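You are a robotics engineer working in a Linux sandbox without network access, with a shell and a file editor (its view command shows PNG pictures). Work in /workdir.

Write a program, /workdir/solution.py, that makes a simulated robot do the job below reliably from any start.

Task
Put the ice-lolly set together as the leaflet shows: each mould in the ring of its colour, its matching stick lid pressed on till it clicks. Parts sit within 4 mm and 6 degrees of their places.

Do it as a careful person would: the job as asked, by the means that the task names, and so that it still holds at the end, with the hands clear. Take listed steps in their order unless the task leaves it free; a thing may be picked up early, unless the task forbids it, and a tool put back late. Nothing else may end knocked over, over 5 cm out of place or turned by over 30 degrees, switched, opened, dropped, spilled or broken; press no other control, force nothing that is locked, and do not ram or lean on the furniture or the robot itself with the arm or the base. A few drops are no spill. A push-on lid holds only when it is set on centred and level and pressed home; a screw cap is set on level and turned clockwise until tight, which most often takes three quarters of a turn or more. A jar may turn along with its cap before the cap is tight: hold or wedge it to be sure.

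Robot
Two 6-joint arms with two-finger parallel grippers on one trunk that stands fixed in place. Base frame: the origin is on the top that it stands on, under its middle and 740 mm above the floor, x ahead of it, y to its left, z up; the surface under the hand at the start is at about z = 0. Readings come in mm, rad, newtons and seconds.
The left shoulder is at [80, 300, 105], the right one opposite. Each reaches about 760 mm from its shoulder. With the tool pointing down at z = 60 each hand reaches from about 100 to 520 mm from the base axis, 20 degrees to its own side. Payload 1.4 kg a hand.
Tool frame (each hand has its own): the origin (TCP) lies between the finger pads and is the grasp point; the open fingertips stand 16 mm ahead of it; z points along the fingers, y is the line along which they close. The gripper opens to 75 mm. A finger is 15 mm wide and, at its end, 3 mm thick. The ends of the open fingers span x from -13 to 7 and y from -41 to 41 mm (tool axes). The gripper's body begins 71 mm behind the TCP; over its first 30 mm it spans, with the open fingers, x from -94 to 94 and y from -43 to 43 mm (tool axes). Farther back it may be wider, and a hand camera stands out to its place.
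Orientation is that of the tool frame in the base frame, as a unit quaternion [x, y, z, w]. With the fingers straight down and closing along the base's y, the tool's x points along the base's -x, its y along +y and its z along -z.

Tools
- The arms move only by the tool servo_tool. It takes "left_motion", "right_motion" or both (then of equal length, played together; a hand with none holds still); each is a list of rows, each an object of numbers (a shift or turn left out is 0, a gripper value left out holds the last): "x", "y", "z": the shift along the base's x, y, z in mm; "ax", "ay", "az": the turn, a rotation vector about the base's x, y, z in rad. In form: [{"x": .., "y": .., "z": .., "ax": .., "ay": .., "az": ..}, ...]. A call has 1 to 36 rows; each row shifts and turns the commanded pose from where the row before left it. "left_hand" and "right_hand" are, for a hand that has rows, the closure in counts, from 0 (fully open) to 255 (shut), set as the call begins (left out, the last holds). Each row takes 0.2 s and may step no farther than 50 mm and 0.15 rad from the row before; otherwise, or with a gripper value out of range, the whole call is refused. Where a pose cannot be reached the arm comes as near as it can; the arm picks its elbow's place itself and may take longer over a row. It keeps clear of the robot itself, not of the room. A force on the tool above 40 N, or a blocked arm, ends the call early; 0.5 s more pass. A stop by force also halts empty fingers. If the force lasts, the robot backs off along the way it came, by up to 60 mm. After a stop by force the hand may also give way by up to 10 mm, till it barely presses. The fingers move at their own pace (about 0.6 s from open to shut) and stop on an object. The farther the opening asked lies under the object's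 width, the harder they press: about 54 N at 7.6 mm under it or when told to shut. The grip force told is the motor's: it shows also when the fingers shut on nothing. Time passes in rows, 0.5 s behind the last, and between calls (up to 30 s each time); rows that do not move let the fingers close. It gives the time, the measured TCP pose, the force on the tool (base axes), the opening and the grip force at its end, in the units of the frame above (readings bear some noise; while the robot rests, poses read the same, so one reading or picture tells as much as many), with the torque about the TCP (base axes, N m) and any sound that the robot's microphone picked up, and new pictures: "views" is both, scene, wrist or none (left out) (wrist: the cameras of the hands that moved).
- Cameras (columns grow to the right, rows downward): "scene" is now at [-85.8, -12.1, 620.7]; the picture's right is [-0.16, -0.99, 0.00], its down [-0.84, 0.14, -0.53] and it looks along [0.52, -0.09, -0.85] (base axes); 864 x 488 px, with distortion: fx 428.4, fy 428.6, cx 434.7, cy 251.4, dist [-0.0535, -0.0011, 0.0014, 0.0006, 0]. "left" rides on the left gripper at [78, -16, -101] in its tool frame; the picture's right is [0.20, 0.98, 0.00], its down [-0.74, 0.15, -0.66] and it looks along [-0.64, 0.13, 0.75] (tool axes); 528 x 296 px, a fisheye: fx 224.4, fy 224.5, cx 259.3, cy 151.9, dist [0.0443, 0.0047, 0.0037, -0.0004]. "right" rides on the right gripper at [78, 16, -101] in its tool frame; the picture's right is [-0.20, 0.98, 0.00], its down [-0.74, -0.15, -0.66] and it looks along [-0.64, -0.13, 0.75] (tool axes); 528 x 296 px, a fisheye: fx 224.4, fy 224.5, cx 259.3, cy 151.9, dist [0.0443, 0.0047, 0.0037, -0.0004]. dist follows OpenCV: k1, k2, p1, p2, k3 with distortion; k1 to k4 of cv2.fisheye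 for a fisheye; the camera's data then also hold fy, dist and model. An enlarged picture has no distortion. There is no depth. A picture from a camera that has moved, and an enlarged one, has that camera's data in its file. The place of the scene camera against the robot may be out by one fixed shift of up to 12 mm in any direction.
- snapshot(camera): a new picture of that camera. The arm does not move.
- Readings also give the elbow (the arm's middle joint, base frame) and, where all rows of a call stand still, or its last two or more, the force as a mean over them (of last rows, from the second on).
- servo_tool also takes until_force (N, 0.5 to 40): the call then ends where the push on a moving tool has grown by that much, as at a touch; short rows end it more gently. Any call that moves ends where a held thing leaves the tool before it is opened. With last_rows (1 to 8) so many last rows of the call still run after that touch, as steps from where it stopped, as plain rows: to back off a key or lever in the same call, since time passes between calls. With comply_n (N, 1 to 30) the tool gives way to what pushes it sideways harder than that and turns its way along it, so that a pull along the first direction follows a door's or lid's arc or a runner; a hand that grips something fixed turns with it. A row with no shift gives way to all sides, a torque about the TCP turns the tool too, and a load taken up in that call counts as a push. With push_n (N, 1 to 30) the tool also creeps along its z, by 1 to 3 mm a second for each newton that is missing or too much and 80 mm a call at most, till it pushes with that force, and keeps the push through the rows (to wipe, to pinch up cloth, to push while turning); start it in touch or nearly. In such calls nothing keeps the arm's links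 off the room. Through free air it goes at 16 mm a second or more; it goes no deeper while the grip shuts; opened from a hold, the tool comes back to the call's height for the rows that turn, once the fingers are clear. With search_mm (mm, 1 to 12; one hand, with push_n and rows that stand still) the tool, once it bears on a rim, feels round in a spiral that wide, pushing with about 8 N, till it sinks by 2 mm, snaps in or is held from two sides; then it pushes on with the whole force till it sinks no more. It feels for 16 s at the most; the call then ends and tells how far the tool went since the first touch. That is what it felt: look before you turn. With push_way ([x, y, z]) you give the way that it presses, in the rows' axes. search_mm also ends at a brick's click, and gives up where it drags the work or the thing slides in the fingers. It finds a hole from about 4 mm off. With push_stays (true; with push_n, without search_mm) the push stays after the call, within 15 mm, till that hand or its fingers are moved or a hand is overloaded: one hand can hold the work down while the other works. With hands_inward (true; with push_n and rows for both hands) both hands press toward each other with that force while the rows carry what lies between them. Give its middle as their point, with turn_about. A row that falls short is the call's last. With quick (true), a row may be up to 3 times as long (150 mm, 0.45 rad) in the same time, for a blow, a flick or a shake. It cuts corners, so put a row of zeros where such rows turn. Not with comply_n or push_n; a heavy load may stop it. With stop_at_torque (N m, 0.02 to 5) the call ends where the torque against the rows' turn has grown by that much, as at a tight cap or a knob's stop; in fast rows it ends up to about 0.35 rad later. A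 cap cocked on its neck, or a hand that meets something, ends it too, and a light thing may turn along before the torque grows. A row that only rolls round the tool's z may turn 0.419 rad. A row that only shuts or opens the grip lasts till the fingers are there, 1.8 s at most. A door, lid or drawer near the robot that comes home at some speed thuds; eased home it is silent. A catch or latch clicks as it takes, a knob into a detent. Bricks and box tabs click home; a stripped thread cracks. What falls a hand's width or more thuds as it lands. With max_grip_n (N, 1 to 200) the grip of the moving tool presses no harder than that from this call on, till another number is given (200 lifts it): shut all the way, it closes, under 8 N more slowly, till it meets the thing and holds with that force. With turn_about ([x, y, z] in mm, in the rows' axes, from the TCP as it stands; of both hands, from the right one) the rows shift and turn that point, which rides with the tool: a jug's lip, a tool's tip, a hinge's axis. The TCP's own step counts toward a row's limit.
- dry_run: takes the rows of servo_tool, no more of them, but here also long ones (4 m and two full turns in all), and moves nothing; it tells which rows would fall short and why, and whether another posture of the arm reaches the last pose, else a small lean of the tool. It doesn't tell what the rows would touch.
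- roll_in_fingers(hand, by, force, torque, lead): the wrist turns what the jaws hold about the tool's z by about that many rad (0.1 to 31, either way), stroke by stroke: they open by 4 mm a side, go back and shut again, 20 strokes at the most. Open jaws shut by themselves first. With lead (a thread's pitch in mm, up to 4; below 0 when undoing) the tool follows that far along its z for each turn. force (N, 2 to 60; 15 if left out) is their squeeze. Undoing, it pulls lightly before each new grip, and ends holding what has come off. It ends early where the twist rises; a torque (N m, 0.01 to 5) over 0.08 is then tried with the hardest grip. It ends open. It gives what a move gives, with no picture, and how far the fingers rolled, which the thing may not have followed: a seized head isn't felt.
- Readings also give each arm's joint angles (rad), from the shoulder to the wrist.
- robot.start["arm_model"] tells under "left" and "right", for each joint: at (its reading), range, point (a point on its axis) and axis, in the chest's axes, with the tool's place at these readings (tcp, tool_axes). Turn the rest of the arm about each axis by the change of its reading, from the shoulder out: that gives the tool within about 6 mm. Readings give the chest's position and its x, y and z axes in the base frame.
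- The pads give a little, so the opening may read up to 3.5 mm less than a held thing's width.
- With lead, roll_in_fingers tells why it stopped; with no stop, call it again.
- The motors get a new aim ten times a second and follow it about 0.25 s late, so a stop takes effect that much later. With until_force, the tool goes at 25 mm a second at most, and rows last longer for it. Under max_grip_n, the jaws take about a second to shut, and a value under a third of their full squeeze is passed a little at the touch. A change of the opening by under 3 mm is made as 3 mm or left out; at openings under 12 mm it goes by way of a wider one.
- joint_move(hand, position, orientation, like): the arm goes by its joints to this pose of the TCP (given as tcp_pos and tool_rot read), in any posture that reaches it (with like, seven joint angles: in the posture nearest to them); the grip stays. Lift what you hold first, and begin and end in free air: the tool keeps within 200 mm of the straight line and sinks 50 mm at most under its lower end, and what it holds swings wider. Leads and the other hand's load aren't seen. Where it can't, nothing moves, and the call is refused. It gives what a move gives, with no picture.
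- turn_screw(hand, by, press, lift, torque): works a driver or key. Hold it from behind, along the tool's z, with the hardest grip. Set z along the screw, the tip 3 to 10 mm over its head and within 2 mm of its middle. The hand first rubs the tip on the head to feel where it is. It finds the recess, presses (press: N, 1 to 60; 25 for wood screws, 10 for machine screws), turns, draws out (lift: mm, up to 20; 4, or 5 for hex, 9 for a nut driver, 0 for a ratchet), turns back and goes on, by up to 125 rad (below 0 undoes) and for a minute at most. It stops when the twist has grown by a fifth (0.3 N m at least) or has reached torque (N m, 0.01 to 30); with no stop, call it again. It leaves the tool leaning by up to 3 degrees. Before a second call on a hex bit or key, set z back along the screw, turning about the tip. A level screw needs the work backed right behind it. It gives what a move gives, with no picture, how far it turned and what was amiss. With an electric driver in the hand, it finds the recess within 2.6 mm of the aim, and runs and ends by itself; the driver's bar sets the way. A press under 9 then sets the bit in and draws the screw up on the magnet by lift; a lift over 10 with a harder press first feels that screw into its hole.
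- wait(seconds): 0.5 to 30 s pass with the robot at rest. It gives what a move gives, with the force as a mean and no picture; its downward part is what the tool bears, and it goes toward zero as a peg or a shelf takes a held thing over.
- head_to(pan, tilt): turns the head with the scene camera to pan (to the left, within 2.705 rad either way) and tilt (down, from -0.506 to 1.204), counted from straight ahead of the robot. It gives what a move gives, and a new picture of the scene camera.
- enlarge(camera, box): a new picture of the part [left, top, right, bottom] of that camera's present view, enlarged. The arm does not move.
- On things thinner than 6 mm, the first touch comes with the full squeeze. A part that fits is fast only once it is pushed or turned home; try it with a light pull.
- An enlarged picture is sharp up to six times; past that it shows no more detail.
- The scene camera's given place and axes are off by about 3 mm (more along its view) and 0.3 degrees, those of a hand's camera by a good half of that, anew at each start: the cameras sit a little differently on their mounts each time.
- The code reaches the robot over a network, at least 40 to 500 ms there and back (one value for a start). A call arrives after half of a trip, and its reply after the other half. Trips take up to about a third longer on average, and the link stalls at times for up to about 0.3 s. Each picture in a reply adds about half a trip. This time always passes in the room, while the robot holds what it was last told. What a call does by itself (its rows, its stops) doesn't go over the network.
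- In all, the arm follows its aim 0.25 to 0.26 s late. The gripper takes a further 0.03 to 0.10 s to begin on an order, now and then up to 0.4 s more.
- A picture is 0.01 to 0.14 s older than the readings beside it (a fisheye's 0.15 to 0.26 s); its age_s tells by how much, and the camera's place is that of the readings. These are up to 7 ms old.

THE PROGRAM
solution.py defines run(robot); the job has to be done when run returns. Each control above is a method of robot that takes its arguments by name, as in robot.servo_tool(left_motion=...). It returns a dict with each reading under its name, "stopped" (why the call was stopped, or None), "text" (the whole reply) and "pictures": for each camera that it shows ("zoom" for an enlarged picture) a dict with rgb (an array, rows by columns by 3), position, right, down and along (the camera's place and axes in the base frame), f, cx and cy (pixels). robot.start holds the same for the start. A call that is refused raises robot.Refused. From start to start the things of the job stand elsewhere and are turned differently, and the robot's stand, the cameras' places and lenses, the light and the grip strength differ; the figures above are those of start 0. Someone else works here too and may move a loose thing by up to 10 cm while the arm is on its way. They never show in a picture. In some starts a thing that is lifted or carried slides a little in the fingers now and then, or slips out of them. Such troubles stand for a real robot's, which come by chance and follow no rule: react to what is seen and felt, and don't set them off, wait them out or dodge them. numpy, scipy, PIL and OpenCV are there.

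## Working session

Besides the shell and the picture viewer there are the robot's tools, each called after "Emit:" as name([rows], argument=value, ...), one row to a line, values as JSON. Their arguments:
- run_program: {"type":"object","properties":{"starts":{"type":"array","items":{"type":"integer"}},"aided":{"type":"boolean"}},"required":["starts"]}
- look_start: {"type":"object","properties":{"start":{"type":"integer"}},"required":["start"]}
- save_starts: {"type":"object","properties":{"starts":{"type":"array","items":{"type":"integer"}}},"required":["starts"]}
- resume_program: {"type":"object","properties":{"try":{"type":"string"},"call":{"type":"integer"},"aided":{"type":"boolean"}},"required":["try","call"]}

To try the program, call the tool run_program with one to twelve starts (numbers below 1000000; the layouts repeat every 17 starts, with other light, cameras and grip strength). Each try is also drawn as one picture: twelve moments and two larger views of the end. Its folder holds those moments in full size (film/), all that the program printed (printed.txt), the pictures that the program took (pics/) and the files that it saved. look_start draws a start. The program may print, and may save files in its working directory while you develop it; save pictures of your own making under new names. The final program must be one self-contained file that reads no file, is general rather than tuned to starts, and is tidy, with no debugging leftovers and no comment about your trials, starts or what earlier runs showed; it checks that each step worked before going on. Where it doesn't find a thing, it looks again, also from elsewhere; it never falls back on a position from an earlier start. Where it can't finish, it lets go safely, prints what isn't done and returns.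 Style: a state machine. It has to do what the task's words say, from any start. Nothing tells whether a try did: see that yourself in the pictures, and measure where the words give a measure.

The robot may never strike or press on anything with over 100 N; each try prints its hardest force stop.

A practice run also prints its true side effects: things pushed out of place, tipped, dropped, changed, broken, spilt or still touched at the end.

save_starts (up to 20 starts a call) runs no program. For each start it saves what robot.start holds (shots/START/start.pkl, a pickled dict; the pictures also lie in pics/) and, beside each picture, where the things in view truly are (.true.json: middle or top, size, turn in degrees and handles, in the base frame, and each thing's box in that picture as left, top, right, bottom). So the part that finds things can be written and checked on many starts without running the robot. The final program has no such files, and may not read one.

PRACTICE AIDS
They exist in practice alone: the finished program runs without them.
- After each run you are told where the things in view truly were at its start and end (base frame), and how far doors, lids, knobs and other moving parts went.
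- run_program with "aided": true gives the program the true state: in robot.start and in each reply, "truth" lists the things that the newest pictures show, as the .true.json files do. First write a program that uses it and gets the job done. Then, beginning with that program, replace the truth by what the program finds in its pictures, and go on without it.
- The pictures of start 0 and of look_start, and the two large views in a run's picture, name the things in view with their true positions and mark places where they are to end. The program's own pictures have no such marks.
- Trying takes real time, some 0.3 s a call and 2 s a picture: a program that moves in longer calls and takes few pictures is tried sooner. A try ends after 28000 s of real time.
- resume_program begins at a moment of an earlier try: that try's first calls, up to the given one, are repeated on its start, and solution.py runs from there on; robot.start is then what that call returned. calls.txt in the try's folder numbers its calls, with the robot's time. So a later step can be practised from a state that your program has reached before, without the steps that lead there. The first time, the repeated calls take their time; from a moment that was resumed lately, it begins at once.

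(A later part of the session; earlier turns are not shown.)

```bash
cd /workdir && cat src/p3_vision.py; cat src/p5_arm.py
```

```text
# ---------------------------------------------------------------------------
# Pictures
# ---------------------------------------------------------------------------

# Lowest and highest hue and least saturation, after white balance.
HUES = {"red": (-14, 11, 0.45), "orange": (14, 34, 0.58), "yellow": (37, 64, 0.48),
        "green": (85, 142, 0.36), "blue": (207, 234, 0.42), "purple": (250, 300, 0.36),
        "teal": (150, 206, 0.13)}

# Shading makes a coloured edge look this many pixels too far in.
EDGE_SHADE = 0.25


def white_of(rgb):
    """The colour of the table top, which is the brightest large thing in view."""
    image = cv2.blur(rgb, (5, 5)).reshape(-1, 3).astype(float)
    grey = image.mean(1)
    low, high = np.percentile(grey, [85, 98])
    return np.median(image[(grey >= low) & (grey <= high)], axis=0)


def camera_pose(picture):
    T = np.eye(4)
    u, _, vt = np.linalg.svd(np.stack([picture["right"], picture["down"], picture["along"]], 1))
    T[:3, :3], T[:3, 3] = u @ vt, picture["position"]
    return T


class View:
    """A white-balanced picture with its camera's lens and pose."""

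    def __init__(self, picture, white, T):
        self.T = T
        self.image = picture["rgb"].astype(np.float32) / np.float32(white)
        self.size = np.array(self.image.shape[1::-1])
        self.focal = np.array([picture["f"], picture.get("fy", picture["f"])], float)
        self.centre = np.array([picture["cx"], picture["cy"]], float) - 0.5
        self.model = picture.get("model")
        self.dist = np.asarray(picture.get("dist", ()), float)
        self.hsv = cv2.cvtColor(cv2.GaussianBlur(self.image, (0, 0), 0.9), cv2.COLOR_RGB2HSV)
        self.masks, self.edges = {}, {}

    def project(self, points):
        x, y, z = np.moveaxis(apply(inv(self.T), points), -1, 0)
        k = self.dist
        if self.model == "fisheye":
            r = np.hypot(x, y) + 1e-9
            t = np.minimum(np.arctan2(r, z), 1.7)
            scale = t * (1 + k[0] * t ** 2 + k[1] * t ** 4 + k[2] * t ** 6 + k[3] * t ** 8) / r
            x, y = x * scale, y * scale
        else:
            x, y = x / np.maximum(z, 1.0), y / np.maximum(z, 1.0)
            if self.model:
                r = np.minimum(x * x + y * y, 3.0)
                scale = 1 + k[0] * r + k[1] * r ** 2 + k[4] * r ** 3
                x, y = (x * scale + 2 * k[2] * x * y + k[3] * (r + 2 * x * x),
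                        y * scale + k[2] * (r + 2 * y * y) + 2 * k[3] * x * y)
        return np.stack([x, y], -1) * self.focal + self.centre

    def rays(self, pixels):
        xy = (np.asarray(pixels, float).reshape(-1, 2) - self.centre) / self.focal
        k = self.dist
        if self.model == "fisheye":
            seen = t = norm(xy) + 1e-9
            for _ in range(8):
                t = seen / (1 + k[0] * t ** 2 + k[1] * t ** 4 + k[2] * t ** 6 + k[3] * t ** 8)
            local = np.c_[xy * (np.sin(t) / seen)[:, None], np.cos(t)]
        else:
            if self.model:
                xy = cv2.undistortPoints(xy[:, None], np.eye(3), k)[:, 0]
            local = np.c_[xy, np.ones(len(xy))]
        return unit(local) @ self.T[:3, :3].T

    def on_level(self, pixels, z):
        """Where the pixels' rays meet the level plane at height z."""
        d = self.rays(pixels)
        return self.T[:3, 3] + d * ((z - self.T[2, 3]) / np.minimum(d[:, 2], -0.02))[:, None]

    def shows(self, pixels, border=3):
        inside = np.all((pixels >= border) & (pixels <= self.size - 1 - border), axis=-1)
        if self.model == "fisheye":
            inside &= norm(pixels - self.centre) < 250
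        return inside

    def sample(self, image, pixels):
        """The image's values at any array of pixels. OpenCV takes them in rows of a limited length."""
        shape = np.shape(pixels)[:-1]
        count = int(np.prod(shape))
        rows = np.resize(np.float32(pixels), (1 + count // 256, 256, 2))
        values = cv2.remap(image, rows, None, cv2.INTER_LINEAR, borderMode=cv2.BORDER_REPLICATE)
        return values.reshape((-1,) + image.shape[2:])[:count].reshape(shape + image.shape[2:])

    def mask(self, colour):
        if colour not in self.masks:
            low, high, saturation = HUES[colour]
            h, s, v = np.moveaxis(self.hsv, -1, 0)
            found = ((h - low) % 360 <= high - low) & (s > saturation) & (s * v > 0.03)
            found = cv2.medianBlur(found.astype(np.uint8), 3)
            self.masks[colour] = cv2.morphologyEx(found, cv2.MORPH_CLOSE, np.ones((3, 3), np.uint8))
        return self.masks[colour]

    def silhouette(self, members):
        """A mask of the members' silhouette, cut to its bounds, and the pixel of its first corner."""
        hulls = [np.clip(self.project(corners), -3e3, 6e3) for _, shape, T in members for corners in shape.corners(T, 24)]
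        low, high = (np.clip(f(np.vstack(hulls), 0) + d, 0, self.size).astype(int) for f, d in ((np.min, -1), (np.max, 2)))
        image = np.zeros(np.maximum(high - low, 1)[::-1], np.uint8)
        for hull in hulls if np.all(high > low) else ():
            cv2.fillConvexPoly(image, cv2.convexHull(np.round((hull - low) * 8).astype(np.int32)), 1, shift=3)
        return image, low

    def covered(self, members, grow=0):
        """A mask of the whole picture that marks the members and some pixels round them."""
        image = np.zeros(self.image.shape[:2], np.uint8)
        if members:
            patch, low = self.silhouette(members)
            rows, columns = np.nonzero(patch)
            image[rows + low[1], columns + low[0]] = 1
        return cv2.dilate(image, np.ones((2 * grow + 1,) * 2, np.uint8))

    def outline(self, colour):
        """Rays along the edges of a colour."""
        if colour not in self.edges:
            self.edges[colour] = self.edge(colour)
        return self.grazing(*self.edges[colour])

    def edge(self, colour):
        """Points along the edges of a colour, placed to a fraction of a pixel, their normals, and which border a hole.

        A glossy part pales toward its rim, so the edge is the sharpest step at or a little outside the mask.
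        """
        contours, nesting = cv2.findContours(self.mask(colour), cv2.RETR_CCOMP, cv2.CHAIN_APPROX_NONE)
        rows = [np.zeros((0, 6))]
        for k, contour in enumerate(contours):
            c, hole = contour[:, 0].astype(float), nesting[0, k, 3] >= 0
            if len(c) >= (60 if hole else 14):
                along = sum(np.roll(c, -n, 0) - np.roll(c, n, 0) for n in range(1, 5 + len(c) // 150))
                reach = 4 + (colour != "teal") * min(0.04 * np.sqrt(cv2.contourArea(contour)), 12)
                rows.append(np.c_[c, unit(np.c_[-along[:, 1], along[:, 0]]), np.tile((reach, hole), (len(c), 1))])
        rows = np.vstack(rows)
        rows = rows[self.shows(rows[:, :2])][::8 if colour == "teal" else 2]
        points, normals, reach, inner = rows[:, :2], rows[:, 2:4], rows[:, 4], rows[:, 5] > 0
        if len(rows) == 0:
            return points, normals, inner
        steps = np.arange(-3.5, reach.max() + 0.01, 0.25)
        strip = self.sample(self.image, points[:, None] + np.minimum(steps, reach[:, None])[..., None] * normals[:, None])
        chroma = strip - 0.7 * strip.mean(-1, keepdims=True)
        level = np.einsum("nkc,nc->nk", chroma, unit(chroma[:, 2:7].mean(1) - chroma[:, -7:-2].mean(1)))
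        fall = level[:, :-4] - level[:, 4:]
        near_peak = np.abs(steps[2:-2] - steps[2:-2][fall.argmax(1)][:, None]) <= 1.5
        weight = near_peak * np.maximum(fall - 0.5 * fall.max(1, keepdims=True), 0) + 1e-9
        return points + (weight @ steps[2:-2] / weight.sum(1) + EDGE_SHADE)[:, None] * normals, normals, inner

    def grazing(self, points, normals, inner=False):
        rays = outward = np.zeros((0, 3))
        if len(points):
            rays = self.rays(points)
            outward = self.rays(points + normals) - rays
        return Outline(np.tile(self.T[:3, 3], (len(rays), 1)), rays, unit(outward), norm(outward), np.resize(inner, len(rays)))


class Outline:
    """Rays that graze a thing: origin, direction, outward normal, the angle of one pixel, and if it borders a hole."""

    def __init__(self, *columns):
        self.origin, self.ray, self.outward, self.pixel, self.inner = self.columns = columns

    def __len__(self):
        return len(self.ray)

    def __getitem__(self, index):
        return Outline(*(column[index] for column in self.columns))


# ---------------------------------------------------------------------------
# Fitting shapes to outlines
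# ---------------------------------------------------------------------------

def body_gaps(body, T, outlines):
    """ray_gap for a rigid group of (colour, shape, pose) members, with each ray's noise and agreement."""
    out = []
    for colour, outline in outlines.items():
        members = [shape.ray_gap(T @ local, outline) for c, shape, local in body if c == colour and len(outline)]
        if members:
            gap, normal, point = (np.array(x) for x in zip(*members))
            pick = gap.argmin(0), np.arange(len(outline))
            gap, normal, point = gap[pick], normal[pick], point[pick]
            noise = np.hypot(0.35 * outline.pixel * norm(point - outline.origin), 0.08)
            out.append((gap, normal, point, noise, np.sum(normal * outline.outward, 1)))
    if not out:
        return np.zeros(0), np.zeros((0, 3)), np.zeros((0, 3)), np.zeros(0), np.zeros(0)
    return [np.concatenate(x) for x in zip(*out)]


class Fit:
    """A fitted pose, with the rays that agree with it and its uncertainty (shift, turn)."""

    def __init__(self, T, gap, noise, good, information):
        self.T, self.gap, self.noise, self.good, self.information = T, gap, noise, good, information
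        self.count = int(good.sum())
        self.share = self.count / max(len(good), 1)

    def doubt(self):
        return np.sqrt(np.diag(np.linalg.inv(self.information)))


def fit_body(body, T, outlines, slack, scales=(12, 8, 5, 3, 2, 1.2, 0.7, 0.4, 0.3, 0.3)):
    """Moves a body until its silhouette meets the outlines.

    slack is how far it may be expected to move: three shifts of its origin and three turns.
    """
    prior, stiffness = T, np.diag(1 / np.square(slack))
    for scale in scales:
        gap, normal, point, noise, agreement = body_gaps(body, T, outlines)
        width = np.maximum(scale, 2.5 * noise)
        weight = (agreement > (0.3 if scale > 4 else 0.8)) / (1 + (gap / width) ** 2) ** 2
        weight = weight / np.maximum(2.5 * noise, 0.3 * scale) ** 2
        J = np.c_[normal, np.cross(point - T[:3, 3], normal)]
        information = J.T @ (weight[:, None] * J) + stiffness
        strayed = step_between(prior, T)
        step = np.linalg.solve(information, J.T @ (weight * gap) - stiffness @ strayed)
        T = stepped(T, step * min(1.0, 0.35 / (norm(step[3:]) + 1e-9)))
    gap, _, _, noise, agreement = body_gaps(body, T, outlines)
    return Fit(T, gap, noise, (np.abs(gap) < np.maximum(3 * noise, 0.5)) & (agreement > 0.8), information)


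def outlines_near(members, view, reach, rivals=(), floor=-np.inf):
    """The outlines above floor that pass within reach (mm) of members of their colour and are not a rival's."""
    outlines = {}
    for colour in {colour for colour, _, _ in members if colour in HUES}:
        outline = view.outline(colour)
        if len(outline):
            gap, _, point, _, agreement = body_gaps(members, HERE, {colour: outline})
            near = (gap < reach) & (point[:, 2] > floor) & (~outline.inner | (gap > -6) & (agreement > 0.7))
            for c, shape, T in rivals:
                if c == colour:
                    near &= np.abs(shape.ray_gap(T, outline)[0]) > np.minimum(np.abs(gap), 2.5)
            outlines[colour] = outline[np.flatnonzero(near)[::max(1, near.sum() // 150)]]
    return outlines


def members_of(things, *without):
    return [member for thing in things if thing not in without for member in thing.placed()]


def fit_thing(thing, view, slack, reach=15.0, among=(), floor=-np.inf, pivot=0.0):
    """Fits a thing near its present pose. Its slack counts from the point at height pivot on its axis."""
    scales = [scale for scale in (20, 12, 8, 5, 3, 2, 1.2, 0.7, 0.4, 0.3, 0.3) if scale < reach]
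    outlines = outlines_near(thing.placed(), view, reach, members_of(among, thing), floor)
    fit = fit_body(thing.placed(pose(-pivot * EZ)), thing.T @ pose(pivot * EZ), outlines, slack, scales)
    fit.T = fit.T @ pose(-pivot * EZ)
    return fit


def stitch(tiles):
    """Joins enlarged pictures of one camera pose into one large pinhole picture."""
    f = float(np.median([tile["f"] for tile in tiles]))
    corners = np.array([(np.array(corner) - (t["cx"], t["cy"])) * f / t["f"]
                        for t in tiles for corner in ((0, 0), t["rgb"].shape[1::-1])])
    centre = -corners.min(0)
    size = tuple(int(n) for n in corners.max(0) + centre)
    rgb = np.zeros(size[::-1] + (3,), np.uint8)
    for tile in tiles:
        scale = f / tile["f"]
        offset = centre - 0.5 - scale * (np.array([tile["cx"], tile["cy"]]) - 0.5)
        M = np.array([[scale, 0, offset[0]], [0, scale, offset[1]]])
        cv2.warpAffine(tile["rgb"], M, size, rgb, cv2.INTER_LINEAR, cv2.BORDER_TRANSPARENT)
    return dict(tiles[0], rgb=rgb, f=f, cx=centre[0], cy=centre[1])


# ---------------------------------------------------------------------------
# An arm. Its joint readings are off by some degrees, so it is calibrated from
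# its own camera's pictures. Joint vectors are readings; poses are true ones.
# ---------------------------------------------------------------------------

class Trouble(Exception):
    """A step did not go as planned."""


OPEN = 75.0
MISHAPS = ("out of reach", "leant on")

# Slices of a finger: place along the tool's z, reach along its -x, thickness.
FINGER = ((14.5, 9, 3), (7, 13, 4.4), (0, 17, 5.5), (-10, 25, 8), (-20, 33, 11), (-31, 43, 16), (-45, 58, 23),
          (-64, 94, 29))

# Spheres round the links: frame, centre, radius.
LINKS = ([(1, (0, 0, z), 52) for z in (140, 200, 264)] + [(2, (-60, 0, z), 50) for z in (15, 60, 125, 190, 245)]
         + [(3, (0, 0, 60), 45), (3, (-64, 0, WRIST), 44)])
UPPER_LINK = Box((-31, -40, -31), (31, 40, UPPER_ARM))
PEDESTAL = Round([(80, 38), (0, 38)])

# How stiffly the motors hold the joints (N mm a rad).
STIFFNESS = np.array([300.0, 300.0, 300.0, 15.0, 15.0, 15.0]) * 1000
JOINT_AXES = (2, 1, 1, 1, 0, 2)

# How far friction makes each joint trail its command, and the tool (shift, turn).
FRICTION = np.array([2.0, 5.0, 3.0, 10.0, 10.0, 8.0]) / 1000
TRAIL = np.repeat([2.0, 0.008], 3)

# Expected errors of the six joints, of the base (shift, turn) and of the camera's mount (shift, turn).
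ERROR_SPREAD = np.r_[np.repeat([0.015, 0.045], 3), 9.0, 9.0, 4.0, np.repeat([0.003, 1.0, 0.003], 3)]


def gripper_spheres(hand):
    """Spheres round the shut gripper: x, y, z, radius and the side to which each moves as it opens."""
    y = 18 if hand == "right" else -18
    return np.array([(x, side * thick / 2, z, thick / 2, side) for z, back, thick in FINGER
                     for x in np.linspace(thick / 2 - back, 7 - thick / 2, 4) for side in (-1, 1)]
                    + [corner for side in (-1, 1) for corner in ((-90, side * 26, -62, 6, side), (-90, side * 42, -82, 4, 0))]
                    + [(x, y, -89, 17, 0) for x in (-80, -55, -30, -5) for y in (-33, 0, 33)]
                    + [(-75, 0, -112, 22, 0)] + [(-44, 0, z, 36, 0) for z in (-115, -145, -175)]
                    + [(x, y * x / 86, -122, 15, 0) for x in (5, 30, 55)] + [(86, y, -113, 24, 0)])


class Arm:
    def __init__(self, robot, hand):
        self.robot, self.hand = robot, hand
        self.read(robot.start)
        self.target, self.lead, self.aim = self.q, np.zeros(6), forward(hand, self.q)
        self.lens = robot.start["pictures"][hand]
        self.white = white_of(self.lens["rgb"])
        self.mount = inv(self.aim) @ camera_pose(self.lens)
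        self.gripper = gripper_spheres(hand)
        self.opening, self.clicks, self.came_by = OPEN, 0, []
        self.error, self.marks = np.zeros(18), []

    def read(self, reply):
        self.q = joints_from_reading(self.hand, reply[f"{self.hand}_joint angles"])
        self.gap = reply[f"{self.hand}_finger_gap"]
        self.force = np.array(reply[f"{self.hand}_ft_force"])

    def base(self):
        return shifted(turned(HERE, self.error[9:12], ARM_BASE[self.hand]), self.error[6:9])

    def tool(self, q=None):
        return self.base() @ forward(self.hand, (self.q if q is None else q) + self.error[:6])

    def mount_fix(self):
        return shifted(turned(HERE, self.error[15:], self.mount[:3, 3]), self.error[12:15])

    def camera(self, q=None):
        return self.tool(q) @ self.mount_fix() @ self.mount

    def solve(self, T):
        """Joint readings for tool poses, and how far (rad) they stay inside their ranges."""
        q, room = inverse(self.hand, inv(self.base()) @ T)
        q = q - self.error[:6]
        return q, np.minimum(room, np.minimum(q - JOINT_LOW, JOINT_HIGH - q).min(-1))

    def gripper_points(self, opening):
        return self.gripper[:, :3] + np.multiply.outer(opening, self.gripper[:, 4] / 2)[..., None] * EY

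    def frames(self, q):
        """The frames of the links. The error of the base belongs to the hand's readings, not to the shoulder."""
        frames = link_frames(self.hand, q + self.error[:6])
        return frames[:2] + [self.base() @ frame for frame in frames[2:]]

    def spheres(self, q, opening):
        """Centres and radii of the spheres round the links and the gripper, and the frames of the links."""
        frames = self.frames(q)
        links = np.stack([frames[k][..., :3, :] @ (*centre, 1) for k, centre, _ in LINKS], -2)
        centres = np.concatenate([links, apply(frames[-1], self.gripper_points(opening))], -2)
        return centres, np.r_[[radius for _, _, radius in LINKS], self.gripper[:, 3]], frames

    def members(self):
        """The arm as an obstacle to the other one."""
        centres, radii, _ = self.spheres(self.q, OPEN)
        blocks = [*zip(centres[:len(LINKS)], radii), *((apply(self.tool(), (0, 0, z)), 100) for z in (-130, -60))]
        blocks.append((ARM_BASE[self.hand] + 70 * EZ, 70))
        return [(None, Round([(r, r), (-r, r)]), pose(centre)) for centre, r in blocks]

    # Moving

    def run(self, path, **options):
        """Plays a list of joint vectors, one a row, and tells why it stopped early, if it did."""
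        for first in range(0, len(path), 36):
            rows = []
            for T in forward(self.hand, np.array(path[first:first + 36])):
                aim = stepped(T, self.lead)
                rows.append(dict(zip(("x", "y", "z", "ax", "ay", "az"), step_between(self.aim, aim).tolist())))
                self.aim = aim
            reply = self.robot.servo_tool(**{f"{self.hand}_motion": rows}, **options)
            self.read(reply)
            self.clicks += any(line.startswith("heard") and ("snap" in line or "click" in line)
                               for line in reply["text"].splitlines())
            stop = reply["stopped"] or next((words for words in MISHAPS if words in reply["text"]), None)
            if stop:
                self.target, self.lead, self.aim = self.q, np.zeros(6), forward(self.hand, self.q)
                return stop
        self.target = path[-1]
        return None

    def move(self, path, **options):
        stop = self.run(path, **options)
        if stop:
            raise Trouble(f"the {self.hand} arm was stopped: {stop}")

    def sweep(self, corners):
        """Moves along straight lines between joint vectors, slowing down at each."""
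        path, start, self.lead = [], self.target, self.lead - np.clip(self.lead, -TRAIL, TRAIL)
        for end in corners:
            fine = forward(self.hand, np.linspace(start, end, 31))
            effort = np.maximum(norm(np.diff(fine[:, :3, 3], axis=0)) / 44, norm(rotvec(fine[1:] @ inv(fine[:-1]))) / 0.135)
            effort = np.r_[0, np.cumsum(np.maximum(effort, np.abs(end - start).max() / 30 / 0.15) + 1e-9)]
            t = np.linspace(0, 1, 2 + int(1.55 * effort[-1]))[1:]
            shares = np.interp(t - np.sin(2 * np.pi * t) / (4 * np.pi), effort / effort[-1], np.linspace(0, 1, 31))
            path += list(start + shares[:, None] * (end - start))
            start = end
        self.came_by = [self.target] + path
        self.move(path + [path[-1]] * 2)
        self.came_by = []

    def retreat(self):
        """Goes back a little along a sweep that was stopped."""
        way, self.came_by = self.came_by, []
        if way:
            self.sweep([way[max(0, np.argmin(norm(np.array(way) - self.q)) - 3)]])

    def glide(self, *poses, step=5.0, touch=None):
        """Moves slowly along straight lines through tool poses, since the soft wrist strays from them at speed.

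        With touch (N), it ends where it meets that force, and tells if it did.
        """
        path = [self.target]
        for end in poses:
            start = self.tool(path[-1])
            distance, angle = apart(start, end)
            count = 1 + int(max(distance, 100 * angle) / step)
            q, room = self.solve(blend(start, end, np.arange(1, count + 1) / count))
            if room.min() < -0.01:
                raise Trouble(f"the {self.hand} arm cannot reach that far")
            path += list(q)
        rows = list(path[1:] + FRICTION * np.tanh(np.diff(path, axis=0) / 0.002))
        stop = self.run(rows + [rows[-1], path[-1]], **({"until_force": touch} if touch else {}))
        if stop and "as was asked" not in stop:
            raise Trouble(f"the {self.hand} arm was stopped: {stop}")
        return bool(stop)

    def miss(self):
        """The shift and turn that are missing to the target."""
        return step_between(forward(self.hand, self.q), forward(self.hand, self.target))

    def settle(self, tolerance=1.3):
        """Leads the command past the target until the soft joints have arrived."""
        for _ in range(3):
            distance, angle = norm(self.miss().reshape(2, 3))
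            if max(distance, 110 * angle) < tolerance:
                break
            if distance > 14:
                raise Trouble(f"the {self.hand} hand is caught on something")
            self.lead = self.lead + 0.8 * self.miss()
            self.move([self.target] * 2)

    def strain(self, q, point, force):
        """How far the joints' commands must lie beyond the joints for the tool to push with that force."""
        torques = [np.sum(np.cross(point - frame[..., :3, 3], force) * frame[..., :3, axis], -1)
                   for frame, axis in zip(self.frames(q), JOINT_AXES)]
        return np.stack(torques, -1) / STIFFNESS

    def push(self, point, before, after):
        """Changes evenly the force with which the tool pushes down at a point."""
        rest = self.target
        start, end = (rest + self.strain(rest, point, -force * EZ) for force in (before, after))
        self.move(list(np.linspace(start, end, 2 + int(np.abs(end - start).sum() / 0.06))[1:]) + [end] * 2)
        self.target = rest

    def set_fingers(self, opening):
        self.opening = min(opening, OPEN)
        self.move([self.target] * 4, **{f"{self.hand}_hand": int(round(255 * (1 - self.opening / OPEN)))})

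    # Looking

    def view_of(self, picture):
        return View(picture, self.white, self.tool() @ self.mount_fix() @ inv(forward(self.hand, self.q)) @ camera_pose(picture))

    def look(self):
        return self.view_of(self.robot.snapshot(camera=self.hand)["pictures"][self.hand])

    def look_closely(self, points):
        """An enlarged view of the part of the picture that holds the points."""
        lens = View(self.lens, self.white, self.camera())
        pixels = lens.project(points)
        half = np.clip(np.ptp(pixels, axis=0).max() / 2 + 8, 44, 130)
        middle = np.clip((pixels.min(0) + pixels.max(0)) / 2, half, lens.size - half)
        box = [int(n) for n in np.r_[middle - half, middle + half]]
        return self.view_of(self.robot.enlarge(camera=self.hand, box=box)["pictures"]["zoom"])

    def learn(self, view, things, doubt):
        """Calibrates on the coloured things in a view, and tells how far (mm) they were from where expected."""
        members = [member for thing in things if thing.sure for member in thing.placed() if member[0] in COLOURS]
        eye, expected = pose(view.T[:3, 3]), view.T
        scales = [scale for scale in (45, 35, 25, 18, 12, 8, 5, 3, 2, 1.5, 1, 1) if scale < 1.2 * doubt]
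        fit = fit_body([(colour, shape, inv(eye) @ T) for colour, shape, T in members], eye,
                       outlines_near(members, view, 1.5 * doubt), doubt * np.repeat([0.4, 0.002], 3), scales)
        view.T = eye @ inv(fit.T) @ expected
        to_tool, misses = inv(self.tool() @ self.mount_fix()) @ expected @ inv(view.T), []
        for colour, shape, T in members:
            outlines = outlines_near([(colour, shape, T)], view, 5, [m for m in members if m[2] is not T])
            fit = fit_body([(colour, shape, HERE)], T, outlines, (4, 4, 4, 1e-3, 1e-3, 1e-3), (3, 2, 1, 0.7, 0.5))
            if fit.count >= 20 and fit.share > 0.5 and norm(fit.doubt()[:3]) < 3:
                middle = shape.height.mean() * EZ
                self.marks.append((self.q, apply(to_tool @ fit.T, middle), apply(T, middle)))
                ray = unit(apply(expected @ inv(view.T) @ fit.T, middle) - expected[:3, 3])
                misses.append(norm(np.cross(ray, apply(T, middle) - expected[:3, 3])))
        if misses:
            self.calibrate()
        view.T = self.camera()
        return float(np.median(misses)) if len(misses) >= 3 else np.inf

    def calibrate(self):
        q, seen, known = (np.array(column) for column in zip(*self.marks))
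        sight = seen - self.mount[:3, 3]
        ray, depth_noise = unit(sight), 1.0 + 0.025 * norm(sight)

        def misfit(error):
            self.error = error
            miss = apply(inv(self.tool(q) @ self.mount_fix()), known[:, None])[:, 0] - seen
            along = np.sum(miss * ray, 1)
            miss = np.c_[(miss - along[:, None] * ray) / 1.5, along / depth_noise]
            return np.r_[(miss / (1 + norm(miss)[:, None] ** 2 / 2) ** 0.25).ravel(), error / ERROR_SPREAD]

        self.error = least_squares(misfit, self.error, x_scale=ERROR_SPREAD, max_nfev=25).x
```

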